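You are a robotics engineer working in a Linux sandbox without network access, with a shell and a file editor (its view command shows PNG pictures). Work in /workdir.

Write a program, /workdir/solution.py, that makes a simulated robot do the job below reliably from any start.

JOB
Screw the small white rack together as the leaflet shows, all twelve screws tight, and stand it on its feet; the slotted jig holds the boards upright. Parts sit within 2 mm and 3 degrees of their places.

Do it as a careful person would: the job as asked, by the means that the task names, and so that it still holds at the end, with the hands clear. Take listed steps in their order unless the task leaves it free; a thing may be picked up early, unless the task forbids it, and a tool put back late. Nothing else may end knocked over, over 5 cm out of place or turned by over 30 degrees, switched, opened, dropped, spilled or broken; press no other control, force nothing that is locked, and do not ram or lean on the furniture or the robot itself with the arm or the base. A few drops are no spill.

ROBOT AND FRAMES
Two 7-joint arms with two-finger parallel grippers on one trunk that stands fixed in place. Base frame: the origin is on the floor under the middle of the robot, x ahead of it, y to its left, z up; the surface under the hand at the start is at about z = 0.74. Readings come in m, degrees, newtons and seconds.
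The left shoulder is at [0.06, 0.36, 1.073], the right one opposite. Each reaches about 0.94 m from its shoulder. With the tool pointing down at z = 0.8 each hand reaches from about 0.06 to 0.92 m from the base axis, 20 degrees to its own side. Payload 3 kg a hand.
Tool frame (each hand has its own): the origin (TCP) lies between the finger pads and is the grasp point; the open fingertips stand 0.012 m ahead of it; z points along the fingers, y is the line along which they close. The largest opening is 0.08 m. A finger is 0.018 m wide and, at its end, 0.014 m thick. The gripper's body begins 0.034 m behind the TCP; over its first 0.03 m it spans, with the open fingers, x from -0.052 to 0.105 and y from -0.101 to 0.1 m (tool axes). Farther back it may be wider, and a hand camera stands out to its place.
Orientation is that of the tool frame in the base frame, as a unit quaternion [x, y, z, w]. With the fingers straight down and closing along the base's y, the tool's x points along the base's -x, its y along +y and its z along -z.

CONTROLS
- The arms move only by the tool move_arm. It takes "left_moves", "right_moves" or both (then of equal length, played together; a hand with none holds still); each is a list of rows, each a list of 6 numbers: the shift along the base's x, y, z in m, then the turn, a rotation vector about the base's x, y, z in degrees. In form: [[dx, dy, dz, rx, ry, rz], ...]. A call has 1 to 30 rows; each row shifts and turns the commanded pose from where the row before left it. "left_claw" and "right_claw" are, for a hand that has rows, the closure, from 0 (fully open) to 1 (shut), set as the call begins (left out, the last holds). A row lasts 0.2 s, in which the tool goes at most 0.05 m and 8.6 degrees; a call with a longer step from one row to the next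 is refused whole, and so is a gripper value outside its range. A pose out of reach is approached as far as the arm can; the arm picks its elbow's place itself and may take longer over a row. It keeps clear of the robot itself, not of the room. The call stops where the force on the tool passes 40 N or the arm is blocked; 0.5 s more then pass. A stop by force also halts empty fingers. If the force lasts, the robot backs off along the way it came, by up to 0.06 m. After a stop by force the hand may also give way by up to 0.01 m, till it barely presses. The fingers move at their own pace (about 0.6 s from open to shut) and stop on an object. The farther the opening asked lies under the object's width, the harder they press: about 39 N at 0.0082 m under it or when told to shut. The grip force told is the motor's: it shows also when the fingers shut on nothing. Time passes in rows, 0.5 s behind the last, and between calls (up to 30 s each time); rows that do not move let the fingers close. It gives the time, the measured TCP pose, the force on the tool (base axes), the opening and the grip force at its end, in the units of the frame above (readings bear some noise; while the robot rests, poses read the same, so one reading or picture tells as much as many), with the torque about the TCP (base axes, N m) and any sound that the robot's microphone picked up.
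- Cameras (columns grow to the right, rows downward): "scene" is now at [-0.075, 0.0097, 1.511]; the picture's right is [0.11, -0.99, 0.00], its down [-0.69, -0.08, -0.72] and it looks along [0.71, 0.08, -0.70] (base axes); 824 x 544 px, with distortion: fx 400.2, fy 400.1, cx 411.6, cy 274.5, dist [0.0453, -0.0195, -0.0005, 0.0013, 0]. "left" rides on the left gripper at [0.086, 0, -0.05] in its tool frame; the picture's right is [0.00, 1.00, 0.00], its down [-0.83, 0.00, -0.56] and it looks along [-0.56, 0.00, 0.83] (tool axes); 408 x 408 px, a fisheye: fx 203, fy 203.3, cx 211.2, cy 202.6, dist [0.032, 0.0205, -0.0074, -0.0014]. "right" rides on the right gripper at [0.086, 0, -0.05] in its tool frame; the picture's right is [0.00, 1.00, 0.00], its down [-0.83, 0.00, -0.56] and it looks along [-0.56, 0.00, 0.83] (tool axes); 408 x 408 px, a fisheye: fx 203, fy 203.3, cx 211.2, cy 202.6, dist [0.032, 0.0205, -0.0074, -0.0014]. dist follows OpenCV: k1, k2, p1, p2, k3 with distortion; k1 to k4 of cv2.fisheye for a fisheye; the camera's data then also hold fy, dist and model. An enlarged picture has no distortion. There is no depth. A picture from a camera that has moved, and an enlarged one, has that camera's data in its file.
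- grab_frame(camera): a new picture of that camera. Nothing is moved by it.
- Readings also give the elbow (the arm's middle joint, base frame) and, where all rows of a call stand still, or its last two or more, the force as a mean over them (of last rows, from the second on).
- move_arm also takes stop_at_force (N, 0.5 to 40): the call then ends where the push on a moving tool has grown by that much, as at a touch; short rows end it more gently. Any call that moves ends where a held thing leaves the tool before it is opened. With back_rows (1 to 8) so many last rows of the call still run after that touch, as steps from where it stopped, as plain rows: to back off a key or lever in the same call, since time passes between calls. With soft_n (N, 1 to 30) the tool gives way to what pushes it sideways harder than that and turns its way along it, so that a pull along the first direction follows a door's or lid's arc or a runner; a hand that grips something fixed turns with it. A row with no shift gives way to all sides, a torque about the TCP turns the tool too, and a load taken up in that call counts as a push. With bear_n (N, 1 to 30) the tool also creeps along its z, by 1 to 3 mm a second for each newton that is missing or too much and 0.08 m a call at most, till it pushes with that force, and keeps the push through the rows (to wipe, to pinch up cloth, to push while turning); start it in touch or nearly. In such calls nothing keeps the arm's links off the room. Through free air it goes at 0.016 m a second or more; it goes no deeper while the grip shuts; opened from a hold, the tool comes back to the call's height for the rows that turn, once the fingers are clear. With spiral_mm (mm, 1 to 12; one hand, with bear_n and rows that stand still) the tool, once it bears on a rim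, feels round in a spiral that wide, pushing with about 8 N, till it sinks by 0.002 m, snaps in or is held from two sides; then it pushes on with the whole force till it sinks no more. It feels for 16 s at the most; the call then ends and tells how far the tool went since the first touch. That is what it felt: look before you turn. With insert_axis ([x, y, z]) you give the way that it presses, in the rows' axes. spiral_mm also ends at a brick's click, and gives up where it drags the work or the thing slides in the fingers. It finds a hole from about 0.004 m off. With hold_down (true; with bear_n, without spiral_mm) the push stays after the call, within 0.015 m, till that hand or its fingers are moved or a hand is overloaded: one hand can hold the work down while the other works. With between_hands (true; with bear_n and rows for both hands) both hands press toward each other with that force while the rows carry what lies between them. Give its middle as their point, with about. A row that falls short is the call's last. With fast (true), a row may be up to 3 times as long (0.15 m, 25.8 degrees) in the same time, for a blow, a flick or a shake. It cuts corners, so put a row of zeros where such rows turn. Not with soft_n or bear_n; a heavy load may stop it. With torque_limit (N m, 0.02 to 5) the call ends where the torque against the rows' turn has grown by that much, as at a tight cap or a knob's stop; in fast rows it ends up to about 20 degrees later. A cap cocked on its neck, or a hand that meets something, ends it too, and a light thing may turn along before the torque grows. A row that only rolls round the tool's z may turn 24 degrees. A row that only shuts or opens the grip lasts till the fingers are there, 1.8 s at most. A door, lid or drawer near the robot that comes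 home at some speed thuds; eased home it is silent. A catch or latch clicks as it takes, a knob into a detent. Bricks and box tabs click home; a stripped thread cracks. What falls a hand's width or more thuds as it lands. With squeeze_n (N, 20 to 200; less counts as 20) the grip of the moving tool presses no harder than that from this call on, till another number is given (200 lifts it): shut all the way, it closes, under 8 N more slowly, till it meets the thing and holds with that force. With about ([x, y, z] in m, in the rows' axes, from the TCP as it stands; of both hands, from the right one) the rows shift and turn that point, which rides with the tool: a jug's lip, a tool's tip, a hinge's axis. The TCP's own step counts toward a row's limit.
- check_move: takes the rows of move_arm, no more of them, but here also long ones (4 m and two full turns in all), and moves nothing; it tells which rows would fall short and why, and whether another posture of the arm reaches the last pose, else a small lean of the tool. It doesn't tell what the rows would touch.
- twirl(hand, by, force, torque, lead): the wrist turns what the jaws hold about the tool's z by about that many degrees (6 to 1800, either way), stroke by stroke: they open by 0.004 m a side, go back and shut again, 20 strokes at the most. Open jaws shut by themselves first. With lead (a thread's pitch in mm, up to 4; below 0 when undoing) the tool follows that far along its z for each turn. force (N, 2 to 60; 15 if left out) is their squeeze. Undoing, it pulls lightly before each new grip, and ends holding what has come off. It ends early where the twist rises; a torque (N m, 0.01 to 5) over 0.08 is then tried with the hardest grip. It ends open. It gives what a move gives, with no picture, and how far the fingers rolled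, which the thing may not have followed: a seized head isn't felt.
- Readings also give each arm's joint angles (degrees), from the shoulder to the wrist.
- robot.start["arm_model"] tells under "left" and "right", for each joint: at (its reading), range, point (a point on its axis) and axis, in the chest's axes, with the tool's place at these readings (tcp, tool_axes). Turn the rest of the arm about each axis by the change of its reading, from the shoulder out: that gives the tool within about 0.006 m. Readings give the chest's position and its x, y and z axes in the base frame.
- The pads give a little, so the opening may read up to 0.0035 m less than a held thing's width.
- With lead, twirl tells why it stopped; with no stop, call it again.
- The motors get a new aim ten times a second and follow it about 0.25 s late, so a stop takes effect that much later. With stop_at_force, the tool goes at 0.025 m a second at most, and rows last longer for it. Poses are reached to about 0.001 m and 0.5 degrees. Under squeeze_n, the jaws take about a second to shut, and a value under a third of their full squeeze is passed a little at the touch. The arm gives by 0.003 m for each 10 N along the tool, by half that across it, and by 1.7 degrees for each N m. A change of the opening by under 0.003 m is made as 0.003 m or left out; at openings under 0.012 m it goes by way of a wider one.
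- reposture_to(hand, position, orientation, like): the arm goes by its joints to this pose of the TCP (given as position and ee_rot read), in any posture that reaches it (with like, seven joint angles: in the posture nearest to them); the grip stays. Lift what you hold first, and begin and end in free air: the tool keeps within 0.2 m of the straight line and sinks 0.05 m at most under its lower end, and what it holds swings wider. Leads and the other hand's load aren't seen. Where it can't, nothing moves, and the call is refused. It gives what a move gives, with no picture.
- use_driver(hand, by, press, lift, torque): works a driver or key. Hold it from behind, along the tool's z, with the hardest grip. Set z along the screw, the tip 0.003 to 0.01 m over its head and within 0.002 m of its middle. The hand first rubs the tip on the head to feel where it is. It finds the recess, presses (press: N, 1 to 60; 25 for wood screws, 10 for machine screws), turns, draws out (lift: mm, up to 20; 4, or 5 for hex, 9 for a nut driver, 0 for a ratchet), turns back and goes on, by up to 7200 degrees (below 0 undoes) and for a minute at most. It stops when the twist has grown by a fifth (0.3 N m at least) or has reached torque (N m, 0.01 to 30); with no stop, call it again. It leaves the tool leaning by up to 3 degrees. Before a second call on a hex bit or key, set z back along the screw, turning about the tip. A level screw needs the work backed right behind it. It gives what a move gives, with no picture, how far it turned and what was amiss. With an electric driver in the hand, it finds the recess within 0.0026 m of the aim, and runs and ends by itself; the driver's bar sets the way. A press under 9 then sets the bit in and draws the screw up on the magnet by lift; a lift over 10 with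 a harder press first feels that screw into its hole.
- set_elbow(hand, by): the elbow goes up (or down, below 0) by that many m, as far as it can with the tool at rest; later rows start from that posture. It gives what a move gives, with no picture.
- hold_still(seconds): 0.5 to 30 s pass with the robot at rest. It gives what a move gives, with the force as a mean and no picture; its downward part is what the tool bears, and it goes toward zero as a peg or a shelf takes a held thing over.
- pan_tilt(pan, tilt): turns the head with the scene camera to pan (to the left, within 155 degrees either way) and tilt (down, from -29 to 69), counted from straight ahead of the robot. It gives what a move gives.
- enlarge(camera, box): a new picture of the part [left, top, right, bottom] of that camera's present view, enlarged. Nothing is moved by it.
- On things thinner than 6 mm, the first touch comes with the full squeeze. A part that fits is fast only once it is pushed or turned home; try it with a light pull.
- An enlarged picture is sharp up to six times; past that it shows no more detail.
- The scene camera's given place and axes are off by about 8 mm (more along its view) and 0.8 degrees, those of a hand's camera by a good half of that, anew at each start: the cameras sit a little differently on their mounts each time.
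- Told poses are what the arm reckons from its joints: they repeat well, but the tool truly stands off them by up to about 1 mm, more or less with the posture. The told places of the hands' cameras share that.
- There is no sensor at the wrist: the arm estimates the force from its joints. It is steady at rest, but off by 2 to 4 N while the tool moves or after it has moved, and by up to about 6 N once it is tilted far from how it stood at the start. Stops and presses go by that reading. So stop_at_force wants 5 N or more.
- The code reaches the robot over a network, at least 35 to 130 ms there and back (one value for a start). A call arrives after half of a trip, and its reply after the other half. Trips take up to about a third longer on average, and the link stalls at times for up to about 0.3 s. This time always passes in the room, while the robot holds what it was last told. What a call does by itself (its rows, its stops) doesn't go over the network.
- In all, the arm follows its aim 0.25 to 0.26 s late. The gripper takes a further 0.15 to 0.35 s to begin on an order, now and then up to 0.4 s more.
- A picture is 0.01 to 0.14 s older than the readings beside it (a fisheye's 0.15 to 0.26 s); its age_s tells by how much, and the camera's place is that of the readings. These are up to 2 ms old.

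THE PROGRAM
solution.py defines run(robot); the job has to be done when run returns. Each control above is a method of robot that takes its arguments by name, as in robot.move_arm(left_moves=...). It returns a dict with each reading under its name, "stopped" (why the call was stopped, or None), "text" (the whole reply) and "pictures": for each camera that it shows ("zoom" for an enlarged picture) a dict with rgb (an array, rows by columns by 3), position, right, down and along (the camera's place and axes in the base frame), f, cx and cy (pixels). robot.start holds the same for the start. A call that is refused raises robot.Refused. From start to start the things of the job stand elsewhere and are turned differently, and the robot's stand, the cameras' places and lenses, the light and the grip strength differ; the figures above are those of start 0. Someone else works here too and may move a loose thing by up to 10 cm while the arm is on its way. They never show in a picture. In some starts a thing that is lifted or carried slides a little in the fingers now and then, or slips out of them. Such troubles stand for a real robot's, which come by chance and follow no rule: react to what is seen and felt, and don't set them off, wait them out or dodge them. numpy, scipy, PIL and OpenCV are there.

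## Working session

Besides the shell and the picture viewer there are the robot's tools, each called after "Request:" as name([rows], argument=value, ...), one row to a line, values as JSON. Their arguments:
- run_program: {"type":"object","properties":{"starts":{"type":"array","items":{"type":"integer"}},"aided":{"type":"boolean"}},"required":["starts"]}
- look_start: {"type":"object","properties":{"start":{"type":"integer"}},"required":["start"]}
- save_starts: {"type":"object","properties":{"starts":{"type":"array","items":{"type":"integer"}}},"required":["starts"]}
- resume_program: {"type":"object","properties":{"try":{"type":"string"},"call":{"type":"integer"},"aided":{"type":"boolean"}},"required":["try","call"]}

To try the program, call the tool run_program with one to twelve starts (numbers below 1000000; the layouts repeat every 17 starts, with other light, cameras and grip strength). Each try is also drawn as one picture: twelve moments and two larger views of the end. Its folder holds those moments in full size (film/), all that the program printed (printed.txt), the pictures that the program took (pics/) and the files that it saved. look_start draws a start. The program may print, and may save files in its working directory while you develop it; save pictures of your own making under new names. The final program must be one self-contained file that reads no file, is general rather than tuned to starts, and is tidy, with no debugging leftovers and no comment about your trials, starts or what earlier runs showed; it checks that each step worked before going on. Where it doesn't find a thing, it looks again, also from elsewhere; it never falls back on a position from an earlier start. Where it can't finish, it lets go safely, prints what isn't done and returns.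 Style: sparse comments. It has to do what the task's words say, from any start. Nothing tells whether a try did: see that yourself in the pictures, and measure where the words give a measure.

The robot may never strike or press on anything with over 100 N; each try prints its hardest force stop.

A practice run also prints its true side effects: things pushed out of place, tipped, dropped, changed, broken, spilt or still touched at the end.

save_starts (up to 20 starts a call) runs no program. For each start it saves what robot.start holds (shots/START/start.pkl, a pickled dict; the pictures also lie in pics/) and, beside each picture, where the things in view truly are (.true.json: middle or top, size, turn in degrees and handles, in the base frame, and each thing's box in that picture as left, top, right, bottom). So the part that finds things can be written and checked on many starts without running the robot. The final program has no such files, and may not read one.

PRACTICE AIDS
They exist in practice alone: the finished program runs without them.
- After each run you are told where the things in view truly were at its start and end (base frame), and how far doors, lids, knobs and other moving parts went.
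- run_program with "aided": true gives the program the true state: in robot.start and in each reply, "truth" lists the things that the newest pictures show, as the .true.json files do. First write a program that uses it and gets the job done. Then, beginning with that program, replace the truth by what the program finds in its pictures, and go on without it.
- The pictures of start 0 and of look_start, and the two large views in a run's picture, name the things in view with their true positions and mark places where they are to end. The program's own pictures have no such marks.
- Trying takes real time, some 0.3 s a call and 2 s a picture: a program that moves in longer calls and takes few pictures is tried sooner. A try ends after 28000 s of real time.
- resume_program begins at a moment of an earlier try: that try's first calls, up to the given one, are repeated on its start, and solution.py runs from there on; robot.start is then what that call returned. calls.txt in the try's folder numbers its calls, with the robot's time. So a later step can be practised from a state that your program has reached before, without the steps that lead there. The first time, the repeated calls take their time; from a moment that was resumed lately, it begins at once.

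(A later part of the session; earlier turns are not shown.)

```bash
cd /workdir; cat src/i_screws.py
```

```text
# ---------------------------------------------------------------- handling screws

HEAD = np.array([0, 0, -0.0006])
PROUD = SCREW_LENGTH - THICK
CARRY_TILT, HOVER, APEX, FAIR = 25, 0.03, 0.053, 8
LANES = [(x, y, BLOCK) for ys in ((0.012, -0.05), (-0.019, -0.078)) for x in (-0.079, -0.122, -0.036) for y in ys]
LANDINGS = [(0, 0.008, 0.008), (1, 0.021, 0.008), (3, 0.006, 0.006), (3, 0.024, 0.006)]
STUD = Boxes([(-0.005, 0.005), (-0.005, 0.005), (0, PROUD)])
RACK_SPACE = Boxes([(-0.075, 0.07), (-0.16, 0.19), (-JIG_HEIGHT, 0.16)])


def tiles(arm, pose, half, size=0.19):
    """Close pictures that cover a rectangle."""
    xs, ys = (np.linspace(-h, h, 1 + int(np.ceil(2 * h / size))) for h in half)
    return [arm.look(pose(rectangle(x, y)[:, 0]), 6) for x in zip(xs, xs[1:]) for y in zip(ys, ys[1:])]


def stands(screw):
    return screw.R[2, 2] > 0.9


def lying(head, yaw):
    return Pose(head, spin(Z * yaw) @ spin(-Y * 90))


def rolled(screw, degrees):
    """A lying screw rolls like a cone, round a point beyond its tip."""
    return screw.turned(spin(Z * degrees), screw(-Z * APEX))


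def pinches(screw, holder, direct, boxes, limit):
    """Tool poses that take a screw, as (cost, pose, opening), the best first.

    The fingertips stand on a floor, and the pads swing a lying screw into line as they shut.
    A direct pinch is one by the head, with the tip pointing away from the camera."""
    way = heading(-screw.R[:, 2])
    if stands(screw):
        return [(abs(yaw) / 90, Pose.holding(Z * 0.005, screw(HEAD), attitude(yaw, tilt)), 0.015)
                for yaw in sorted(range(-90, 91, 15), key=abs) for tilt in (20, 15)]
    spine = screw(np.linspace(HEAD, TIP, 31))
    radii = np.interp(np.arange(31), [0, 3], [HEAD_RADIUS, SHANK_RADIUS])
    found = []
    for yaw, tilt in itertools.product(way + np.arange(-12, 13, 6) if direct else holder.yaw + np.arange(0, 360, 7.5),
                                       (0, 5, -6, 8, 12, -12, 15, 25, -35, -45)):
        R, slope, skew = attitude(yaw, tilt), np.sin(np.radians(tilt)), abs(wrap(yaw - way, 180))
        slant = min(skew / (12 if direct else 35), 1.8) ** 2 + (tilt / 14) ** 2
        if slant > limit or HAND.at(Pose.holding(Z * 0.008, spine[12], R)).gap(boxes) < -0.016:
            continue
        along, y, _ = (spine @ attitude(yaw)).T
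        for k, offset in itertools.product([0] if direct else [0, 10, 17, 23], (0, -0.003, 0.003, -0.0055, 0.0055, -0.0075, 0.0075)):
            x = along - along[k] + offset
            between = np.nonzero(abs(x) < 0.0105 + radii)[0]
            for floor in holder.p[2] + np.array([0, PLATE, BLOCK]):
                bites = spine[:, 2] - floor - 0.009 * abs(slope) + np.clip(x, -0.009, 0.009) * slope
                if not (0.002 if direct else 0.0005) < bites[k] < 0.012:
                    continue
                low, high = (y - radii)[between].min(), (y + radii)[between].max()
                cost = (slant + (offset / 0.004) ** 2 + 2.5 * (k > 0)
                        + 3 * (abs(x[[0, -1]]).max() < 0.012) + max(0, 2 - bites[k] / 0.001)
                        + skew / 45 * np.clip(1 - bites[between[[0, -1]]].min() / 0.0007, 0, 3))
                pad = np.array([offset, y[k] - (low + high) / 2, FINGERTIP - bites[k]])
                found.append((cost, Pose.holding(pad, spine[k], R), max(high - low + 0.005, 0.013)))
    return sorted(found, key=lambda pinch: pinch[0])


class Picker(Toolkeeper):
    """Finds the screws and picks them up."""

    def __init__(self, robot):
        super().__init__(robot)
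        self.used, self.scans, self.counted, self.failures, self.raked = 0, 0, False, [], []

    @property
    def screws(self):
        return [thing for thing in self.things if thing.shape is SCREW]

    def obstacles(self, without=()):
        return sum((STUD.at(self.frame.pose @ Pose(HOLES[k])) for k in self.loose), super().obstacles(without))

    def floor_at(self, point):
        floor = self.table
        for thing in (self.holder, self.jig):
            boxes = thing.shape.solid
            under = (abs(thing.pose.local(point) - boxes.c) < boxes.h)[:, :2].all(1)
            floor = np.max(thing.pose.p[2] + (boxes.c + boxes.h)[under, 2], initial=floor)
        return floor

    def rest(self, pose, within=0.003):
        """A lying screw's pose with its ends put on the floor under them, where they nearly are."""
        ends = [end + Z * (gap if abs(gap := self.floor_at(end) + height - end[2]) < within else 0)
                for end, height in ((pose.p, HEAD_RADIUS), (pose(TIP), SHANK_RADIUS))]
        return screw_at(*ends)

    def failed_at(self, pose):
        return sum(np.linalg.norm(tool(Z * FINGERTIP) - pose(TIP / 3)) < 0.018 for tool in self.failures)

    def count_screws(self, views, areas):
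        holder, cover = self.holder.pose, self.others(*self.screws).grown([0.0012, 0.0012, -0.001])
        found = [Pose(head) for head in holder(HOLDER.holes) + Z * (PLATE + SCREW_LENGTH - BLOCK)
                 if head_shows(views, head, cover) > 0.75]
        fits = [fit_screw(views, pose, cover) for area in areas for pose, _ in lying_screws(views, *area, cover)]
        for pose, score in sorted(fits, key=lambda fit: 0.05 * self.failed_at(fit[0]) - fit[1]):
            lowest = min(end[2] - self.floor_at(end) for end in (pose.p, pose(TIP)))
            x, y, z = self.jig.pose.local(pose(TIP / 2))
            slot = max(abs(x) / 0.055, abs(y) / 0.12, abs(wrap(y, PITCH)) / 0.011, abs(z) / 0.01) < 1
            if score > 0.68 and -0.003 < lowest < 0.007 and not slot and all(overlap(pose, other) < 0.5 for other in found):
                found.append(self.rest(pose))
        return [Thing(SCREW, pose) for pose in found[:2 * len(HOLES) - self.used]]

    def scan_holder(self):
        """Find the holder and the screws that are not in the rack yet, each time from somewhat other places."""
        arm, holder, views = self.right, self.holder, []
        shift, self.scans = (0, 0.03, -0.03)[self.scans % 3], self.scans + 1
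        for ahead, sideways in ((-0.03, 0.15), (0.04, 0.03), (-0.03, -0.15)):
            if self.take_stance(arm, holder.pose([ahead + shift, sideways - shift, 0]), (0, 15, -1, 0.31, 0)):
                views += tiles(arm, holder.pose @ Pose(-X * 0.025), (0.19, 0.18))
        if not self.fit(holder, views, reach=0.008):
            self.sight(arm, holder, FROM_ABOVE)
            raise Trouble('the screw holder is not where it was')
        self.hand_driver.pose, self.driver.pose = holder.pose, holder.pose @ Pose(DRIVER_HOLE)
        areas = [(holder.pose.p + Z * height, half)
                 for height, half in ((0, (0.24, 0.24)), (PLATE, (0.15, 0.1)), (BLOCK, (0.15, 0.1)))]
        screws = self.count_screws(views, areas)
        if len(screws) < max(len(self.screws), 1):
            middle = self.work_place.at_height(self.table) + X * 0.1
            for ahead, sideways in itertools.product((-0.1, 0.12), (-0.15, 0.12)):
                if self.take_stance(arm, middle([ahead, sideways + shift, 0]), (0, 15, -1, 0.42, 0)):
                    views += tiles(arm, middle + [ahead, sideways, 0], (0.15, 0.18))
            screws = self.count_screws(views, areas + [(middle.p, (0.22, 0.3)), (self.jig.pose.p, (0.07, 0.14))])
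        self.things = [thing for thing in self.things if thing.shape is not SCREW] + screws
        self.note('screws', len(screws), [(*holder.pose.local(s.pose.p).round(3), round(heading(-s.pose.R[:, 2]))) for s in screws])
        self.counted = True

    def update_screws(self):
        """After a mishap, put down what the fingers still hold and count the screws anew."""
        arm = self.right
        if arm.held is self.driver:
            self.return_driver()
        if not self.counted:
            arm.held = None
            if arm.aim.p[2] < self.table + 0.06:
                arm.back_off(Z * 0.03, step=0.012)
            self.empty_fingers()
        if not self.counted or not self.screws:
            self.scan_holder()

    def plan_pinch(self, screw, direct, more=Boxes(), limit=40):
        """The cheapest pinch, where a tight place and each like pinch that has failed add to the cost; or None."""
        arm, walls = self.right, self.others(*self.screws) + more
        close = walls.near(screw.pose.p, 0.2)
        neighbours = sum((thing.solid for thing in self.screws if thing is not screw), Boxes())
        best, limit = None, min(limit, 3.5) if direct else limit
        for cost, pose, opening in pinches(screw.pose, self.holder.pose, direct, close, limit):
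            if cost >= limit:
                break
            gap = fingers(opening).at(pose + Z * 0.003).gap(close)
            if gap < 0.0003 or (gap := min(gap, HAND.at(pose).gap(close) - 0.0015)) < 0.0003:
                continue
            jaws = Boxes([(-0.009, 0.009), (-opening / 2 - 0.015, opening / 2 + 0.015), (0, FINGERTIP)]).at(pose)
            cost += max(0, 0.002 - gap) / 0.0007 + 4 * np.clip(1 - jaws.gap(neighbours) / 0.0015, 0, 2)
            cost += sum(1 + 5 * (distance < 0.004 and angle < 10) for distance, angle in map(pose.apart, self.failures)
                        if distance < 0.03)
            column = [pose.back(HOVER) + Z * z for z in np.arange(0, 0.2, 0.015)]
            if (cost < limit and sum((arm.hand(above, opening, False) for above in column), Boxes()).gap(walls) > 0.003
                    and self.room(arm, [pose + Z * 0.003, *column[::5]], walls, opening) > 0):
                best, limit = (cost, pose, opening), cost
        return best

    def spot(self, screw, half):
        """Measure a screw from where the hand is, searching so far around."""
        arm, pose, upright = self.right, screw.pose, stands(screw.pose)
        view = arm.look(screw.corners(half * np.array([1, 1, 0.7])))
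        cover = self.others(screw).grown([0.001, 0.001, -0.0005]) + arm.hand(view.tool)
        floor = np.r_[pose.p[:2], self.floor_at(pose(TIP / 3))]
        guesses = [(pose, 0.7)] + [(self.rest(other), 0) for other, _ in lying_screws([view], floor, half, cover) if not upright]
        fits = [fit_screw([view], guess, cover, freedom(guess, (X, Y), [] if upright else [Z]), unseen=unseen)
                for guess, unseen in guesses]
        fits = [fit for fit in fits if all(overlap(fit[0], other.pose) < 0.5 for other in self.screws if other is not screw)]
        found, score = max(fits, key=lambda fit: fit[1] - 5 * fit[0].apart(pose)[0], default=(pose, 0))
        self.note('spot', round(score, 2), (found.p - pose.p) * 1e3, round(heading(-found.R[:, 2]) - heading(-pose.R[:, 2])))
        if score < 0.5:
            raise Trouble('the screw is not where it was')
        screw.pose = found

    def pinch(self, screw, pose, opening):
        """Take the screw and lift it."""
        arm, before, upright = self.right, screw.pose, stands(screw.pose)
        self.counted = False
        self.failures.append(pose)
        self.note('pinch', (pose.local(before([[0, 0, 0], TIP])) * 1e3).round().tolist(), round(heading(-pose.R[:, 0])))
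        up = Z if upright else -pose.R[:, 2]
        self.travel(arm, pose + up * HOVER, width=opening, margin=0.003, rest=2)
        self.spot(screw, 0.012)
        fitted = screw.pose
        if max(np.linalg.norm(fitted(end) - before(end)) for end in (HEAD, TIP / 2)) > 0.004:
            self.settled()
            raise Trouble('the screw has rolled')
        pose = pose + (fitted.p - before.p) * [1, 1, 0]
        arm.move(pose + up * 0.006, step=0.012, rest=2)
        arm.settle(pose + up * 0.006, Z * FINGERTIP, 1)
        arm.move(arm.aim - up * (0.006 if upright else 0.011), step=0.003, feel=True, stop_at_force=6)
        self.note('down', (arm.told.p - pose.p) * 1e3)
        self.pinching()
        tool = arm.told
        arm.back_off(up * (HOVER + 0.012 * upright), step=0.012)
        self.note('width', arm.width)
        if arm.width < SHUT:
            raise Trouble('the fingers missed the screw')
        depths = np.linspace(0, SCREW_LENGTH, 31)
        spine = tool.local(fitted(-Z * depths[:, None]))
        if arm.width > 0.012:
            k, way = 15, heading(-fitted.R[:, 2])
        else:
            k = 0 if arm.width > 0.0045 else abs(spine[:, 0]).argmin()
            way = heading(tool.R[:, 0] * np.sign(spine[-1, 0] - spine[0, 0]))
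        held = tool(spine[k] * [1, 0, 1])
        screw.pose = Pose.flat(*held, heading(-tool.R[:, 0])) if upright else lying(held - level(way) * depths[k], way)
        arm.hold(screw, tool)

    def settled(self):
        """The last pinch has done no harm, and all screws are accounted for."""
        self.failures.pop()
        self.counted = True

    def pinching(self):
        """Shut the fingers, and tell whether something is between them."""
        self.right.move(width=0, squeeze_n=20, feel=True)
        return self.right.width > SHUT

    def let_go_of_screw(self, width):
        self.right.release(width)
        self.right.back_off(Z * 0.03, step=0.012)
        if self.pinching():
            raise Trouble('the screw clings to a finger')

    def free_lane(self, R):
        """A place on the block for the pinched screw and the tool's pose; R is the attitude that points it ahead."""
        arm, holder, boxes = self.right, self.holder.pose, self.obstacles()
        head, width = arm.grip.p if arm.held else Z * FINGERTIP, arm.width + 0.009
        others = sum((screw.solid for screw in self.screws if screw is not arm.held), Boxes())
        for turn, lane in itertools.product((0, 180), LANES):
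            place = lying(holder(lane) + Z * HEAD_RADIUS, holder.yaw + turn)
            turned = spin(Z * (holder.yaw + turn)) @ R
            pose = Pose.holding(head, place.p, turned).at_height(self.table + BLOCK + reach_down(turned))
            if (SCREW.solid.at(place).gap(others) > 0.008 and fingers(width).at(pose).gap(others) > 0.001
                    and self.room(arm, [pose + Z * z for z in (0.01, 0.03)], boxes, width) > 0.002):
                return self.rest(place), pose
        raise Trouble('there is no room for the screw on the holder')

    def empty_fingers(self):
        """Drop what the fingers hold on the block; a screw that clings to a pad is wiped off on it."""
        arm = self.right
        for tilt, lowest in ((-25, 0.016), (-30, -0.004), (25, -0.004)):
            if not self.pinching():
                return
            pose = self.free_lane(attitude(0, tilt))[1]
            self.travel(arm, pose + Z * 0.04, margin=0.005)
            arm.move(pose + Z * 0.016, step=0.012)
            arm.release(min(arm.width + 0.009, OPEN))
            arm.move(pose + Z * lowest, step=0.003, feel=True, stop_at_force=10)
            arm.back_off(Z * 0.03, step=0.012)

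    def put_aside(self, screw):
        """Lay the pinched screw where it can be pinched directly."""
        arm = self.right
        place, pose = self.free_lane(lying(0 * X, 0).R @ arm.grip.R.T)
        self.travel(arm, pose + Z * 0.025, margin=0.005)
        arm.move(pose + Z * 0.005, step=0.012)
        arm.move(pose - Z * 0.004, step=0.003, feel=True, stop_at_force=6)
        self.let_go_of_screw(arm.width + 0.009)
        screw.pose = place
        self.spot(screw, 0.03)
        self.note('laid')
        self.settled()

    def strokes(self, screw):
        """Ways to roll a screw or shove its head with the driver's bit, as (cost, the driver's path, the screw's pose then)."""
        walls, start = self.others(self.driver, *self.screws), screw.pose
        neighbours = sum((thing.solid for thing in self.screws if thing is not screw), Boxes())
        gear = DRIVER.solid + self.right.hand(DRIVER_GRIP, 0.042, load=False)
        leeway = min(0.003, SCREW.solid.at(start + Z * 0.005).gap(walls) - 1e-4)
        outward = level(heading(start.p - self.right.links.shoulder))
        leans = [spin(np.cross(outward, Z) * lean) @ spin(Z * self.holder.pose.yaw) for lean in (0, 6, 12, 18)]
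        R = next((R for R in leans if self.right.links.easy(Pose(start.p + outward * 0.025 + Z * 0.1, R) @ DRIVER_GRIP)
                  is not None), leans[-1])
        for sign, (cost, depth, landing) in itertools.product((1, -1), LANDINGS):
            path, height = [], start(-Z * depth)[2] - 0.0022
            for angle, behind in [(0, landing)] + [(angle, 0.0046) for angle in range(6, 80, 6)]:
                end = rolled(start, sign * angle)
                bit = rolled(end, -sign * np.degrees(behind / (APEX - depth)))(-Z * depth)
                height = height if angle else max(height, self.floor_at(bit) + 0.0008)
                path.append(Pose(bit, R).at_height(height))
                if (gear.at(path[-1] + Z * 0.003).gap(walls) < 0 or SCREW.solid.at(end + Z * 0.005).gap(walls) < leeway
                        or self.right.links.easy(path[-1] @ DRIVER_GRIP) is None
                        or not angle and (DRIVER.solid.at(path[0]).gap(neighbours) < -0.001 or height > bit[2])):
                    break
                cost += 0.05 + 1.5 * (angle > 0 and SCREW.solid.at(end).gap(neighbours) < 0.001)
                if angle and angle % 12 == 0:
                    yield cost, list(path), self.rest(end, 0.1)
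        for turn, aside in itertools.product((-15, 15), (0, 0.001)):
            way = level(heading(-start.R[:, 2]) + turn)
            first = start.p + start.R[:, 2] * 0.007 + np.cross(Z, way) * aside * np.sign(turn) - Z * 0.0025
            path = [Pose(first + way * far, R) for far in np.arange(0, 0.045, 0.004)]
            if all(gear.at(pose + Z * 0.003).gap(walls) > -0.0005 for pose in path):
                yield 14 + 500 * aside, path, self.rest(start + way * 0.025, 0.1)

    def plan_stroke(self, screw):
        """The stroke after which a screw is easiest to pinch, if that beats pinching it now."""
        plan = self.plan_pinch(screw, False)
        start, best, limit = screw.pose, None, plan[0] - 1 if plan else 60
        for cost, path, end in sorted(self.strokes(screw), key=lambda stroke: stroke[0]):
            screw.pose = end
            cost += 4 * sum(path[0].apart(done)[0] < 0.004 for done in self.raked)
            plan = self.plan_pinch(screw, False, limit=min(limit - cost, 20))
            nearer = np.subtract(*(np.linalg.norm(pose.p - self.right.links.shoulder) for pose in (start, end)))
            cost += plan[0] if plan else 35 - nearer / 0.004
            if cost < limit:
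                best, limit = (cost, path, end), cost
        screw.pose = start
        return best

    def rake(self, screws):
        """Roll screws out of corners with the driver's bit; tells whether any could be."""
        arm, paths = self.right, []
        for screw in screws:
            if not stands(screw.pose) and (stroke := self.plan_stroke(screw)):
                self.note('stroke', round(stroke[0], 1), len(stroke[1]), self.holder.pose.local(screw.pose.p).round(3))
                paths.append(stroke[1])
                screw.pose, self.counted = stroke[2], False
        if not paths:
            return False
        self.raked += [path[0] for path in paths]
        self.persist(self.take_driver)
        try:
            for path in paths:
                path = [arm.carrying(pose) for pose in path]
                self.travel(arm, path[0] + Z * 0.03, margin=0.003)
                arm.move(path[0] + Z * 0.008, step=0.012, rest=2)
                arm.settle(path[0] + Z * 0.008, arm.grip.p, 1)
                slip = arm.aim.p - path[0].p - Z * 0.008
                if not arm.move(arm.aim - Z * 0.008, step=0.003, feel=True, stop_at_force=6):
                    self.note('raked', arm.move(*(Pose(pose.p + slip, arm.aim.R) for pose in path[1:]), step=0.002, feel=True, stop_at_force=8))
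                arm.back_off(Z * 0.03, step=0.012)
        finally:
            self.persist(self.return_driver)
        return True

    def cheapest(self, screws, direct, limit):
        """The screw that is easiest to pinch, with the tool's pose and the opening; or None."""
        best = None
        for screw in sorted(screws, key=lambda screw: -screw.pose.p[2]):
            if limit > 0.5 and (plan := self.plan_pinch(screw, direct, limit=limit)):
                best, limit = (screw, *plan[1:]), plan[0]
        if best:
            self.note('cost', direct, round(limit, 1), self.holder.pose.local(best[0].pose.p).round(3))
        return best

    def free_up(self, screws, insist=True):
        """Move one of the screws, or one in their way, to a lane, or else roll them; tells whether anything was done."""
        near = [other for other in self.screws if other in screws or other.pose.p[2] < self.table + BLOCK
                and any(other.solid.gap(screw.solid) < 0.02 for screw in screws)]
        plan = self.cheapest(screws, False, FAIR / 2) or self.cheapest(near, False, FAIR)
        if insist and not plan:
            if len(self.raked) < 24 and self.rake(screws):
                return True
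            plan = self.cheapest(screws, False, 25)
        if plan:
            self.pinch(*plan)
            self.put_aside(plan[0])
        return bool(plan)

    def gather_screws(self):
        """Take away the screws that the rack would keep the hand from."""
        rack = RACK_SPACE.at(self.work_place) + JIG.solid.at(self.jig_home or self.jig.pose)
        for _ in range(16):
            self.update_screws()
            awkward = [screw for screw in self.screws if self.holder.pose.local(screw.pose(TIP / 2))[1] > -0.02
                       and self.failed_at(screw.pose) < 5 and not self.plan_pinch(screw, True, rack)]
            if not self.free_up(awkward, self.jig_home is not None):
                break
        self.park(self.right)

    def pivot(self):
        """Swing the pinched screw upright by drawing it over an edge of the holder's block."""
        arm, holder, head = self.right, self.holder.pose, self.right.grip.p
        for x, y, turn in ((-0.1375, 0, 0), (-0.1375, -0.045, 0), (-0.1375, 0.045, 0), (-0.0925, -0.09, 90)):
            edge, yaw = holder([x, y, BLOCK]), holder.yaw + turn
            path = [Pose.holding(head, edge - level(yaw) * back + Z * up, attitude(yaw, tilt)) for back, up, tilt in (
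                (0.032, 0.008, -33), (0.022, 0.01, -33), (0.014, 0.017, -33), (0.002, 0.021, -33), (0.002, 0.021, CARRY_TILT))]
            if all(arm.links.easy(pose) is not None and arm.hand(pose, load=False).gap(self.obstacles()) > 0.002 for pose in path):
                break
        else:
            raise Trouble('no edge of the holder is free')
        self.travel(arm, path[0] + Z * 0.025, margin=0.004)
        arm.raise_elbow()
        arm.move(path[0], step=0.012)
        arm.move(*path[1:], step=0.004, turn=6, about=head)
        arm.move(arm.aim + Z * 0.025 - level(yaw) * 0.004, step=0.012)
        arm.grip = Pose(head, attitude(0, CARRY_TILT).T)
        self.note('pivoted', arm.joints)

    def take_screw(self):
        """Bring a screw upright into the right hand."""
        for _ in range(8):
            self.update_screws()
            if plan := self.cheapest(self.screws, True, 3.5):
                screw, upright = plan[0], stands(plan[0].pose)
                laid_out = screw.pose.p[2] > self.table + BLOCK
                self.pinch(*plan)
                if (0.005 if laid_out else 0.0063) < self.right.width < 0.0085:
                    if not upright:
                        self.pivot()
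                    return screw
                if upright:
                    raise Trouble('the screw is not held by its head')
                self.put_aside(screw)
            elif not self.free_up(self.screws):
                self.counted = False
                break
        raise Trouble('no screw is within reach')


# ---------------------------------------------------------------- setting screws

class Fitter(Picker):
    """Stands the screws in their holes."""

    def __init__(self, robot):
        super().__init__(robot)
        self.frame_moved = False

    def watch(self, point):
        """Put the left camera where it sees the point from the side."""
        arm = self.left
        for yaw, tilt, distance in itertools.product((-80, -65), (35, 25, 45), (0.34, 0.42)):
            pose = viewpoint(point, yaw, tilt, 70 - tilt, distance)
            if self.room(arm, [pose], self.obstacles() + self.right.body(), OPEN) > 0.02:
                if arm.aim.apart(pose)[0] > 0.005:
                    self.travel(arm, pose, OPEN, 0.015, rest=2)
                return
        raise Trouble('the left camera cannot get a side view')

    def views_of_hole(self, hole, points):
        """Pictures from both hands, shifted so that they show the hole at its place, and their shifts."""
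        views, shifts = [arm.look(points) for arm in (self.right, self.left)], []
        for view in views:
            pixel = find_hole(view, Pose(hole), COUNTERSINK, 0.008)
            if pixel is None:
                self.frame_moved = True
                raise Trouble('the hole is not where it was')
            ray = view.rays(pixel)
            shifts.append(np.cross(ray, np.cross(hole - view.pose.p, ray)))
            view.pose = view.pose + shifts[-1]
        self.note('shifts', np.ravel(shifts) * 1e3)
        return views, shifts

    def straighten(self, R, hole):
        """The attitude that holds the screw as upright as there is room for, and how deep it can then go."""
        arm, boxes = self.right, self.obstacles()
        lean = spin_of(spin_between(R @ arm.grip.R[:, 2], Z))
        for left, depth in ((0, 0.013), (0, 0.01), (4, 0.009), (8, 0.008)):
            turned = spin(lean * max(0, 1 - left / (np.linalg.norm(lean) + 1e-9))) @ R
            pose = Pose.holding(arm.grip(TIP), hole - Z * depth, turned)
            if arm.hand(pose, 0.016, False).gap(boxes) > 0.001 and arm.links.easy(pose, 1) is not None:
                return turned, depth
        raise Trouble('the screw does not hang upright')

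    def set_screw(self, index):
        """Stand a screw in a hole of the frame."""
        if self.frame_moved:
            self.update_screws()
            self.park(self.right)
            self.sight(self.left, self.frame, FROM_ABOVE, FLAT)
            self.frame_moved = False
        arm, hole = self.right, self.frame.pose(HOLES[index])
        self.watch(self.frame.pose(HOLES[index] * X))
        screw = self.take_screw()
        self.watch(self.frame.pose(HOLES[index] * X))
        self.travel(arm, self.upright_over(hole, SCREW_LENGTH + 0.02, 0.033), margin=0.005)
        arm.move(arm.aim - Z * 0.012, step=0.008, rest=2)
        for _ in range(3):
            views, shifts = self.views_of_hole(hole, np.vstack([screw.corners(0.005), hole - Z * 0.008]))
            tool = views[0].tool + shifts[0]
            pose, score = fit_screw(views, tool @ arm.grip, arm.hand(tool, load=False),
                                    reaches=(0.005, 0.0025, 0.0012, 0.0008), unseen=0.7)
            self.note('in hand', round(score, 2), (pose.p - (tool @ arm.grip).p) * 1e3, spin_of(pose.R @ (tool @ arm.grip).R.T))
            if score < 0.55:
                raise Trouble('the screw is not in the fingers')
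            arm.grip = tool.inverse() @ pose
            tip = arm.grip(TIP)
            R, deepest = self.straighten(tool.R, hole)
            arm.settle(Pose.holding(tip, hole - shifts[0] + Z * 0.003, R), tip)
            arm.move(arm.aim - Z * (0.003 + deepest), step=0.003, feel=True, stop_at_force=7)
            depth = hole[2] - shifts[0][2] - arm.told(tip)[2]
            self.note('in', depth * 1e3, deepest)
            if depth > 0.65 * deepest:
                break
            arm.back_off(Z * (depth + 0.008), step=0.005, rest=2)
        else:
            raise Trouble('the screw does not go into its hole')
        self.let_go_of_screw(0.016)
        self.things.remove(screw)
        self.loose.append(index)
        self.used += 1
        self.settled()
```

```bash
cd /workdir; cat src/c_view.py src/d_shapes.py src/e_find.py src/e_screws.py
```

```text
# ---------------------------------------------------------------- pictures

class View:
    """An undistorted picture with its camera's pose."""

    def __init__(self, picture, mount=None):
        self.rgb = np.asarray(picture['rgb'])
        self.f, self.c = picture['f'], np.array([picture['cx'], picture['cy']])
        axes = np.c_[picture['right'], picture['down'], picture['along']]
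        self.pose = Pose(picture['position'], Rotation.from_matrix(axes).as_matrix())
        self.tool = self.pose @ CAMERA.inverse()
        if mount is not None:
            self.pose = self.tool @ mount
        self.log = np.log(self.rgb.astype(np.float32) + 12)

    def project(self, points):
        local = self.pose.local(points)
        return self.c + self.f * local[..., :2] / np.maximum(local[..., 2:], 1e-4)

    def rays(self, pixels):
        flat = (np.asarray(pixels, float) - self.c) / self.f
        return unit(np.concatenate([flat, np.ones_like(flat[..., :1])], -1) @ self.pose.R.T)

    def hit(self, pixels, point, normal=Z):
        """Where the pixels' rays meet a plane."""
        rays = self.rays(pixels)
        return self.pose.p + rays * (((point - self.pose.p) @ normal) / (rays @ normal))[..., None]

    def sees(self, points, border=2):
        pixels = self.project(points)
        return ((pixels > border) & (pixels < np.array(self.rgb.shape[1::-1]) - 1 - border)).all(-1)

    def scale(self, point):
        """Pixels to the metre at a point."""
        return self.f / self.pose.local(point)[..., 2]

    def sample(self, pixels, image=None):
        pixels = np.asarray(pixels, np.float32)
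        return cv2.remap(self.log if image is None else image, pixels[..., 0], pixels[..., 1], cv2.INTER_LINEAR,
                         borderMode=cv2.BORDER_REPLICATE)

    def plan(self, points):
        """The picture (log of RGB) at a grid of points, smoothed to suit the grid."""
        rows, columns = points.shape[:2]
        pitch = np.linalg.norm(points[0, 1] - points[0, 0]) * abs(self.scale(points[rows // 2, columns // 2]))
        image = cv2.GaussianBlur(self.log, (0, 0), min(0.4 * pitch, 5)) if pitch > 1.3 else None
        return self.sample(self.project(points), image)


def grid(pose, half, pitch):
    """Points on the pose's xy plane; rows run along its y, columns along its x."""
    nx, ny = (int(round(h / pitch)) for h in np.broadcast_to(half, 2))
    y, x = np.mgrid[-ny:ny + 1, -nx:nx + 1] * pitch
    return pose(np.dstack([x, y, np.zeros_like(x)]))


# ---------------------------------------------------------------- the things

THICK = 0.014
BOARD_LENGTH, BOARD_WIDTH = 0.17, 0.095
PITCH = 0.1
JIG_HEIGHT, SLOT_DEPTH, SLOT_RIM = 0.04, 0.032, 0.0176
CLEATS = 0.018
PLATE, BLOCK, STAND = 0.008, 0.028, 0.07
DRIVER_HOLE = np.array([0.093, 0.045, PLATE])
HAND_DRIVER = Boxes([(0.088, 0.098), (-0.05, -0.04), (STAND, 0.1)], [(0.08, 0.107), (-0.058, -0.032), (0.095, 0.12)],
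                    [(0.076, 0.112), (-0.063, -0.027), (0.115, 0.202)])
SCREW_LENGTH, HEAD_RADIUS, SHANK_RADIUS = 0.03, 0.00385, 0.00175
COUNTERSINK, PILOT = 0.0042, 0.0015
HOLES = np.array([(u, v, 0) for u in (-PITCH, 0, PITCH) for v in (-0.028, 0.028)])


def loop(corners, z=0.0, closed=True):
    """Edges on an upward face, in the form of Boxes.edges."""
    corners = [np.array([*c, z]) for c in corners]
    return np.array([[a, b, Z, Z] for a, b in zip(corners, corners[1:] + corners[:closed])])


def line(a, b):
    return loop([a, b], closed=False)


def rectangle(x, y, z=0.0):
    return loop([(x[0], y[0]), (x[1], y[0]), (x[1], y[1]), (x[0], y[1])], z)


class Shape:
    """solid: for clearance; outline and stripes (light or dark): to search by; edges and holes: to measure by."""

    def __init__(self, name, solid, outline=np.zeros((0, 4, 3)), edges=None, stripes=None, holes=(), radius=0.0):
        self.name, self.solid, self.outline, self.edges = name, solid, outline, edges
        self.holes, self.radius = np.reshape(holes, (-1, 3)), radius
        self.cues = [('edge', outline[:, :2])] + [(kind, lines[:, :2]) for kind, lines in (stripes or {}).items()]
        if len(holes):
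            self.cues.append(('spot', np.stack([self.holes, self.holes + X * 1e-3], 1)))


class Thing:
    def __init__(self, shape, pose):
        self.shape, self.pose = shape, pose

    @property
    def solid(self):
        return self.shape.solid.at(self.pose)

    def corners(self, margin=0.01):
        return self.solid.grown(margin).corners()


def frame_shape(name, hand):
    """Origin on the outer face over the middle rung, x toward the top; the round corner is at y of sign `hand`."""
    def rail(inset):
        side, top, radius = 0.0625 - inset, 0.175 - inset, 0.05 - inset
        arc = [(0.125 + radius * np.sin(a), hand * (0.0125 + radius * np.cos(a))) for a in np.linspace(0, np.pi / 2, 7)]
        return loop([(-0.132, hand * side), *arc, (top, -hand * side), (-0.132, -hand * side)], closed=False)

    rungs = [line((u + side, -0.0485), (u + side, 0.0485)) for u in (-PITCH, 0, PITCH) for side in (-0.008, 0.008)]
    outline = np.vstack([rail(0), rail(THICK), *rungs])
    depth = (-THICK, 0)
    solid = Boxes([(-0.135, 0.175), (0.0485, 0.0625), depth], [(-0.135, 0.175), (-0.0625, -0.0485), depth],
                  [(0.135, 0.175), (-0.0625, 0.0625), depth],
                  *([(u - 0.008, u + 0.008), (-0.0485, 0.0485), depth] for u in (-PITCH, 0, PITCH)))
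    return Shape(name, solid, outline, outline, {'light': rail(THICK / 2)}, HOLES, COUNTERSINK)


def board_shape(name, places):
    """Boards on their long edge, origin in the middle, x along them."""
    length, top = (-BOARD_LENGTH / 2, BOARD_LENGTH / 2), BOARD_WIDTH / 2
    across = [(y - THICK / 2, y + THICK / 2) for y in places]
    solid = Boxes(*([length, y, (-top, top)] for y in across))
    tops = np.vstack([loop([(length[0], y), (length[1], y)], top, False) for y in places])
    return Shape(name, solid, np.vstack([rectangle(length, y, top) for y in across]), solid.edges(), {'light': tops})


def shelves_shape():
    """The standing boards in the axes of a frame on them, origin in the middle of their upper ends."""
    across, wide = [(u - THICK / 2, u + THICK / 2) for u in (-PITCH, 0, PITCH)], (-BOARD_WIDTH / 2, BOARD_WIDTH / 2)
    edges = Boxes(*([u, wide, (-0.08, 0)] for u in across)).edges()
    shape = Shape('boards', Boxes(*([u, wide, (-BOARD_LENGTH, 0)] for u in across)),
                  np.vstack([rectangle(u, wide) for u in across]), edges[edges[:, :2, 2].max(1) > -0.01])
    shape.holes, shape.radius = HOLES, PILOT
    return shape


def jig_shape():
    """Origin in the middle of the top, slots along x."""
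    solid = Boxes([(-0.06, 0.06), (-0.135, 0.135), (-JIG_HEIGHT, 0)])
    slots = np.vstack([rectangle((-0.049, 0.049), (y - 0.0085, y + 0.0085)) for y in (-PITCH, 0, PITCH)])
    shade = np.vstack([line((-0.045, y), (0.045, y)) for y in (-PITCH, 0, PITCH)])
    outline = np.vstack([rectangle((-0.06, 0.06), (-0.135, 0.135)), slots])
    return Shape('jig', solid, outline, outline, {'dark': shade})


def holder_shape():
    """Origin on the table under the middle, x toward the drivers."""
    block, stand = [(-0.1375, -0.0025), (-0.09, 0.09)], [(0.061, 0.125), (-0.08, 0.08)]
    solid = Boxes([(-0.145, 0.145), (-0.09, 0.09), (0, PLATE)], [*block, (PLATE, BLOCK)], [*stand, (PLATE, STAND)])
    holes = [(-0.07 + 0.045 * i, 0.045 * j, BLOCK) for i in (-1, 0, 1) for j in (-1.5, -0.5, 0.5, 1.5)]
    around = np.array([-0.005, 0.005])
    return Shape('holder', solid, np.vstack([rectangle(*block, BLOCK), rectangle(*stand, STAND)]), solid.edges(),
                 {'orange': rectangle(DRIVER_HOLE[0] + around, DRIVER_HOLE[1] + around, 0.17)}, holes, 0.00225)


def driver_shape():
    """The electric driver, origin at the tip of its bit, z toward the handle."""
    body = Boxes([(-0.021, 0.021), (-0.021, 0.021), (0.112, 0.22)])
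    way_bar = Boxes([(-0.033, 0.022), (-0.008, 0.008), (0.094, 0.111)])
    solid = body + way_bar + Boxes([(-0.017, 0.017)] * 2 + [(0.084, 0.112)], [(-0.004, 0.004)] * 2 + [(0, 0.084)])
    return Shape('driver', solid, rectangle((-0.021, 0.021), (-0.021, 0.021), 0.22), body.edges(),
                 {'orange': rectangle((-0.012, 0.012), (-0.012, 0.012), 0.22)})


FRAMES = frame_shape('first frame', -1), frame_shape('second frame', 1)
BOARD, BOARDS = board_shape('board', [0]), board_shape('boards', [-0.05, 0, 0.05])
SHELVES, JIG, HOLDER, DRIVER = shelves_shape(), jig_shape(), holder_shape(), driver_shape()
SCREW = Shape('screw', Boxes([(-HEAD_RADIUS, HEAD_RADIUS)] * 2 + [(-0.003, 0)],
                             [(-SHANK_RADIUS, SHANK_RADIUS)] * 2 + [(-SCREW_LENGTH, -0.003)]))
LADDER = Shape('frame', Boxes(), FRAMES[0].outline[abs(FRAMES[0].outline[:, :2, 0]).max(1) < 0.135], None,
               {'light': np.vstack([line((-0.13, v), (0.13, v)) for v in (-0.0555, 0.0555)])}, HOLES)


# ---------------------------------------------------------------- finding and measuring

def cue_map(kind, views, points):
    """How clearly each point of a plane shows an edge (as a doubled angle), a stripe, a spot or orange."""
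    pitch = np.linalg.norm(points[0, 1] - points[0, 0])
    total, count = np.zeros(points.shape[:2] + (2,), np.float32), np.zeros(points.shape[:2], np.float32)
    for view in views:
        plan, seen = view.plan(points), view.sees(points, 6)
        if kind == 'edge':
            plan = cv2.GaussianBlur(plan, (0, 0), 0.7)
            gx, gy = (cv2.Sobel(plan, cv2.CV_32F, *order, scale=1 / 8) for order in ((1, 0), (0, 1)))
            xx, yy, xy = (gx * gx).sum(2), (gy * gy).sum(2), (gx * gy).sum(2)
            total += np.dstack([xx - yy, 2 * xy]) * (seen / (xx + yy + 0.07 ** 2))[..., None]
        elif kind == 'orange':
            total[..., 0] += np.clip((plan[..., 0] - plan[..., 1] - 0.45) / 0.15, 0, 1) * seen
        else:
            window = np.ones((2 * int((0.007 if kind == 'spot' else 0.017) / pitch) + 1,) * 2, np.uint8)
            if kind == 'light':
                relief = cv2.morphologyEx(plan[..., 2], cv2.MORPH_TOPHAT, window)
            else:
                relief = cv2.morphologyEx(plan.mean(2), cv2.MORPH_BLACKHAT, window)
            total[..., 0] += np.minimum(relief / 0.4, 1) * seen
        count += seen
    return total / np.maximum(count, 1)[..., None]


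def stencil(kind, lines, side):
    """The pattern that lines (in pixels from the middle) leave on a cue map, less its surroundings."""
    image = np.zeros((2 * side + 1, 2 * side + 1, 2), np.float32)
    for a, b in lines:
        length = np.linalg.norm(b - a)
        x, y = np.round(np.linspace(a, b, 1 + int(2 * length))[:, :2] + side).astype(int).T
        value = -level(2 * heading(b - a)) if kind == 'edge' else X
        np.add.at(image, (y, x), value[:2] * length / len(x))
    blur = {'edge': 3.5, 'spot': 3.5, 'orange': 30}.get(kind, 7)
    return cv2.GaussianBlur(image, (0, 0), 0.8) - 0.8 * cv2.GaussianBlur(image, (0, 0), blur)


def search(shape, views, centre, half, yaws, pitch=0.002, count=1):
    """The best flat poses, with their scores, of a shape whose origin is near `centre`, at that height."""
    side = int(np.linalg.norm(shape.outline[:, :2, :2], axis=2).max() / pitch) + 12
    layers = []
    for kind, lines in shape.cues:
        weight = pitch / np.linalg.norm(lines[:, 1] - lines[:, 0], axis=1).sum() / len(shape.cues)
        for z in np.unique(lines[:, 0, 2]):
            points = grid(Pose(centre + Z * z), np.add(half, side * pitch), pitch)
            layers.append((kind, lines[lines[:, 0, 2] == z] / pitch, cue_map(kind, views, points) * weight))
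    best = turns = None
    for yaw in yaws:
        score = sum(cv2.matchTemplate(np.float32(cues), stencil(kind, lines @ spin(Z * yaw).T, side), cv2.TM_CCORR)
                    for kind, lines, cues in layers)
        if best is None:
            best, turns = score, np.full(score.shape, float(yaw))
        turns[score > best] = yaw
        best = np.maximum(best, score)
    found = []
    for _ in range(count):
        row, column = np.unravel_index(best.argmax(), best.shape)
        x, y = centre[:2] + (np.array([column, row]) - (np.array(best.shape[::-1]) - 1) / 2) * pitch
        found.append((Pose.flat(x, y, centre[2], turns[row, column]), float(best[row, column])))
        cv2.circle(best, (int(column), int(row)), int(0.06 / pitch), -1, -1)
    return found


def locate(shape, views, centre, half, yaw=0, turn=90, count=3):
    """A coarse search, then a fine one at the likeliest places; gives poses and scores, the best first."""
    rough = search(shape, views, centre, half, yaw + np.arange(-turn, turn + 1, 4.0), 0.004, count)
    fine = [search(shape, views, pose.p, (0.01, 0.01), pose.yaw + np.array([-3, -1, 1, 3]))[0] for pose, _ in rough]
    return sorted(fine, key=lambda found: -found[1])


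def identify_frame(views, pose):
    """Which frame has its holes at the pose, and its pose the right way round."""
    def likeness(choice):
        rail = choice[0].cues[1][1]
        points = np.linspace(rail[:, 0], rail[:, 1], 200).reshape(-1, 3)
        points = choice[1](points[points[:, 0] > 0.14])
        tones = [view.sample(view.project(points[view.sees(points)])[None])[0, :, 2]
                 for view in views if view.sees(points).any()]
        return np.mean(np.concatenate(tones)) if tones else 0.0

    return max(itertools.product(FRAMES, (pose, pose.turned(spin(Z * 180)))), key=likeness)


def edge_marks(view, shape, pose, reach, cover=Boxes(), spacing=0.004):
    """Points of the shape's visible edges, with the edge found beside each in the picture."""
    eye = pose.local(view.pose.p)
    points, ways = [], []
    for a, b, *normals in shape.edges:
        if max(unit(eye - (a + b) / 2) @ normal for normal in normals) > 0.03:
            count = max(1, int(np.linalg.norm(b - a) / spacing))
            points.append(a + (b - a) * (np.arange(count)[:, None] + 0.5) / count)
            ways.append(np.tile(unit(b - a), (count, 1)))
    return trace(view, pose, np.vstack(points), np.vstack(ways), reach, shape.solid.at(pose) + cover)


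def trace(view, pose, points, ways, reach, cover, dark=False):
    """Find the edges that run along `ways` beside the points; with `dark`, those that are dark on one given side."""
    keep = view.sees(pose(points), 5) & ~cover.hide(view.pose.p, pose(points))
    if not keep.any():
        return None
    points, ways = points[keep], ways[keep]
    pixels, scale = view.project(pose(points)), view.scale(pose(points))
    along = unit(view.project(pose(points + ways * 1e-3)) - pixels)
    across = along[:, ::-1] * [-1, 1]
    span = np.maximum(reach * scale, 2.5)
    offsets = np.linspace(-1.25, 1.25, 41) * span[:, None]
    line = pixels[:, None] + offsets[..., None] * across[:, None]
    half = np.maximum(span / 16, 0.8)[:, None, None] * across[:, None]
    slope = sum(view.sample(line + side + half) - view.sample(line + side - half)
                for side in (along[:, None] * k for k in (-2, -1, 0, 1, 2))) / 5
    slope = np.maximum(slope.mean(2), 0) if dark else np.linalg.norm(slope, axis=2)
    peak = 1 + (slope * np.exp(-0.7 * (offsets / span[:, None]) ** 2))[:, 1:-1].argmax(1)
    rows = np.arange(len(peak))
    left, top, right = (slope[rows, peak + k] for k in (-1, 0, 1))
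    shift = offsets[rows, peak] + span / 16 * np.clip((right - left) / (4 * top - 2 * left - 2 * right + 1e-9), -1, 1)
    weight = np.clip(top / 0.2, 0, 1) * (top > 0.05)
    return points, pixels + shift[:, None] * across, across / scale[:, None], weight


def find_hole(view, pose, radius, reach):
    """The pixel of the middle of a dark disc near the origin of a pose, on its xy plane, or None."""
    pitch = radius / 8
    points = grid(pose, reach + 2 * radius, pitch)
    if not view.sees(pose(np.array([[1, 0, 0], [-1, 0, 0], [0, 1, 0], [0, -1, 0]]) * radius * 1.3)).all():
        return None
    plan = view.plan(points).mean(2)
    y, x = np.mgrid[-14:15, -14:15]
    distance = np.hypot(x, y)
    inner, outer = distance < 7.5, (distance > 9) & (distance < 13)
    match = cv2.matchTemplate(plan, np.float32(outer / outer.sum() - inner / inner.sum()), cv2.TM_CCORR)
    _, contrast, _, place = cv2.minMaxLoc(match)
    if contrast < 0.3:
        return None
    middle = np.array(place) + 14.0
    light = np.exp(plan)
    angles = np.linspace(0, 2 * np.pi, 40, endpoint=False)
    spokes, radii = np.c_[np.cos(angles), np.sin(angles)], np.linspace(4, 12, 33)
    for _ in range(2):
        profile = view.sample(middle + spokes[:, None] * radii[:, None], light)
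        slope = np.maximum(np.diff(profile, axis=1), 0) ** 2 + 1e-9
        rim = slope @ (radii[1:] + radii[:-1]) / 2 / slope.sum(1)
        circle = least_squares(lambda v: spokes @ v[:2] + v[2] - rim, [0, 0, 8], loss='cauchy', f_scale=0.3)
        middle = middle + circle.x[:2]
    if abs(circle.x[2] - 8) > 2 or np.median(abs(circle.fun)) > 0.6:
        return None
    return view.project(pose([*((middle - (np.array(plan.shape) - 1) / 2) * pitch), 0]))


def hole_marks(view, shape, pose, reach, cover=Boxes()):
    """Like edge_marks, two marks for each hole that shows."""
    marks = []
    for hole in shape.holes[~cover.hide(view.pose.p, pose(shape.holes))]:
        pixel = find_hole(view, pose @ Pose(hole), shape.radius, reach)
        if pixel is not None:
            marks += [(hole, pixel, axis / view.scale(pose(hole)), 1.0) for axis in np.eye(2)]
    return tuple(map(np.array, zip(*marks))) if marks else None


def misfit(view, marks, pose):
    points, pixels, across, _ = marks
    return ((view.project(pose(points)) - pixels) * across).sum(1)


def freedom(pose, shifts=(), turns=()):
    """Unit steps of a pose along and about directions of the base frame."""
    return np.array([np.r_[way @ pose.R * 1e-3, 0, 0, 0] for way in shifts]
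                    + [np.r_[0, 0, 0, way @ pose.R * 0.5] for way in turns])


FREE = np.diag([1e-3] * 3 + [0.5] * 3)
FLAT, LEVEL = FREE[[0, 1, 5]], FREE[[0, 1, 2, 5]]


def refine(shape, views, pose, free=FLAT, reaches=(0.006, 0.003, 0.0015, 0.001), marker=edge_marks, cover=Boxes()):
    """Fit the pose to the pictures; gives it with the share of marks that agree, and the number of their points."""
    share, agreed = 0.0, 0
    for reach in reaches:
        seen = [(view, marks) for view in views if (marks := marker(view, shape, pose, reach, cover))]
        if not seen:
            return pose, 0.0, 0
        weight = np.concatenate([marks[3] for _, marks in seen])

        def errors(change):
            moved = pose.nudged(change @ free)
            return np.r_[np.concatenate([misfit(view, marks, moved) for view, marks in seen]) * weight / reach,
                         change * 2e-5 / reach]

        fit = least_squares(errors, np.zeros(len(free)), loss='cauchy', f_scale=0.25, max_nfev=12)
        pose = pose.nudged(fit.x @ free)
        good = (weight > 0) & (abs(fit.fun[:len(weight)]) < 0.5 * weight)
        share, agreed = good.mean(), len(np.unique(np.vstack([marks[0] for _, marks in seen])[good], axis=0))
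    return pose, share, agreed


# ---------------------------------------------------------------- seeing screws

TIP = np.array([0, 0, -SCREW_LENGTH])


def screw_at(head, tip):
    return Pose(head, spin_between(Z, np.subtract(head, tip) + 1e-9))


def screw_marks(view, shape, pose, reach, cover=Boxes()):
    """Marks on a screw's silhouette: the rim of the head, both sides of the shank and the tip."""
    eye = unit(pose.local(view.pose.p))
    side = unit(np.cross(Z, eye) + 1e-9)
    far = np.cross(Z, side) * np.sign(eye[2])
    points, outward = [], []
    for angle in np.radians(np.arange(-75, 76, 15)):
        spoke = far * np.cos(angle) + side * np.sin(angle)
        normal = np.cross(eye, np.cross(Z, spoke))
        points.append(spoke * HEAD_RADIUS - Z * 0.0005 * (eye[2] < 0))
        outward.append(normal * np.sign(normal @ (spoke + Z * 0.3)))
    slant = np.sqrt(1 - eye[2] ** 2)
    for depth, sign in itertools.product(np.arange(0.005, 0.026, 0.002), (-1, 1)):
        if depth * slant > HEAD_RADIUS * abs(eye[2]) + 0.001:
            points.append(side * sign * SHANK_RADIUS - Z * depth)
            outward.append(side * sign)
    if slant > 0.4:
        points += [TIP + Z * 0.0005] * 2
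        outward += [eye * eye[2] - Z] * 2
    return trace(view, pose, np.array(points), unit(np.cross(outward, -eye)), reach, cover, dark=True)


def darkness(view, points, pitch):
    plan = view.plan(points).mean(2)
    window = cv2.getStructuringElement(cv2.MORPH_ELLIPSE, (int(0.011 / pitch) | 1,) * 2)
    return np.clip((cv2.morphologyEx(plan, cv2.MORPH_BLACKHAT, window) - 0.15) / 0.5, 0, 1)


def screw_stencil(yaw, pitch):
    """A lying screw from above with its head in the middle, less its surroundings."""
    side = int(0.036 / pitch)
    y, x = np.mgrid[-side:side + 1, -side:side + 1] * pitch
    along, across = np.moveaxis(np.dstack([x, y]) @ spin(Z * yaw)[:2, :2], 2, 0)
    radius = np.interp(along, [-0.0008, 0, 0.001, 0.004, 0.025, SCREW_LENGTH],
                       [-1e-3, HEAD_RADIUS, HEAD_RADIUS, SHANK_RADIUS, SHANK_RADIUS, 0], right=-1e-3)
    body = np.float32(np.clip((radius - abs(across)) / pitch + 0.5, 0, 1) * (1 + (along < 0.004)))
    return (body - 0.7 * cv2.GaussianBlur(body, (0, 0), 0.002 / pitch)) / body.sum()


def lying_screws(views, centre, half, cover, pitch=0.0008):
    """Likely poses of screws that lie on the level of `centre`, with their scores."""
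    points = grid(Pose(centre + Z * 0.0027), np.add(half, 0.036), pitch)
    total, count = np.zeros((2,) + points.shape[:2], np.float32)
    for view in views:
        hidden = cover.hide(view.pose.p, points[::3, ::3].reshape(-1, 3)).reshape(points[::3, ::3].shape[:2])
        seen = view.sees(points, 4) & ~np.kron(hidden, np.ones((3, 3), bool))[:len(points), :points.shape[1]]
        total += darkness(view, points, pitch) * seen
        count += seen
    yaws = np.arange(0, 360, 7.5)
    scores = np.array([cv2.matchTemplate(total / np.maximum(count, 1), screw_stencil(yaw, pitch), cv2.TM_CCORR)
                       for yaw in yaws])
    best = scores.max(0)
    side = (len(points) - len(best)) // 2
    found = []
    for row, column in zip(*np.nonzero((best > 0.25) & (best >= cv2.dilate(best, np.ones((7, 7)))))):
        head, way = points[row + side, column + side], level(yaws[scores[:, row, column].argmax()])
        found.append((screw_at(head + Z * 0.001, head + way * SCREW_LENGTH - Z * 0.002), best[row, column]))
    return found


def likeness(views, pose, cover=Boxes(), unseen=0.0):
    """How much darker than their surroundings the parts of a screw at this pose are, from 0 to 1."""
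    total, count = np.zeros((2, 10))
    for view in views:
        eye = unit(pose.local(view.pose.p))
        side, slant = unit(np.cross(Z, eye) + 1e-9), max(np.sqrt(1 - eye[2] ** 2), 0.3)
        pairs = [(sign * side * inner - Z * depth, sign * side * outer - Z * depth) for sign in (-1, 1)
                 for depth, inner, outer in ((0.0007, 0.0027, 0.0055), (0.009, 0, 0.0034), (0.016, 0, 0.0034), (0.024, 0, 0.003))]
        pairs += [(-Z * 0.001, Z * (HEAD_RADIUS * abs(eye[2]) + 0.002) / slant), (TIP + Z * 0.004, TIP - Z * 0.003 / slant)]
        points = pose(np.array(pairs))
        seen = (view.sees(points) & ~cover.hide(view.pose.p, points[:, 0])[:, None]).all(1)
        tones = view.sample(view.project(points)).mean(2)
        total += np.clip((tones[:, 1] - tones[:, 0]) / 0.45, 0, 1) * seen
        count += seen
    weight = np.array([2, 1, 1, 1, 2, 1, 1, 1, 2, 2])
    return np.where(count > 0, total / np.maximum(count, 1), unseen) @ weight / weight.sum()


def fit_screw(views, pose, cover=Boxes(), free=FREE[:5], reaches=(0.003, 0.0015, 0.0008), unseen=0.0):
    """The pose that fits the views best, with its likeness."""
    near = [view for view in views if view.sees(pose(TIP / 2))]
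    fitted = refine(SCREW, near, pose, free, reaches, screw_marks, cover)[0]
    return fitted, likeness(near, fitted, cover, unseen) * (fitted.apart(pose)[0] < 0.012)


def overlap(screw, other):
    """The share of a screw's length that runs inside another."""
    distances = np.linalg.norm(screw(np.linspace(0, TIP, 11))[:, None] - other(np.linspace(0, TIP, 31)), axis=2)
    return (distances.min(1) < 0.003).mean()


def head_shows(views, head, cover=Boxes()):
    """How clearly the dark head of an upright screw shows at a place, from 0 to 1."""
    spokes = np.array([level(yaw) for yaw in range(0, 360, 20)])
    shares = []
    for view in views:
        if view.sees(head + spokes * 0.007).all() and not cover.hide(view.pose.p, head[None])[0]:
            inner, outer = view.sample(view.project(head + spokes * np.array([0.0022, 0.0065])[:, None, None])).mean(2)
            shares.append((np.median(outer) - inner > 0.35).mean())
    return np.mean(shares) if shares else 0.0
```

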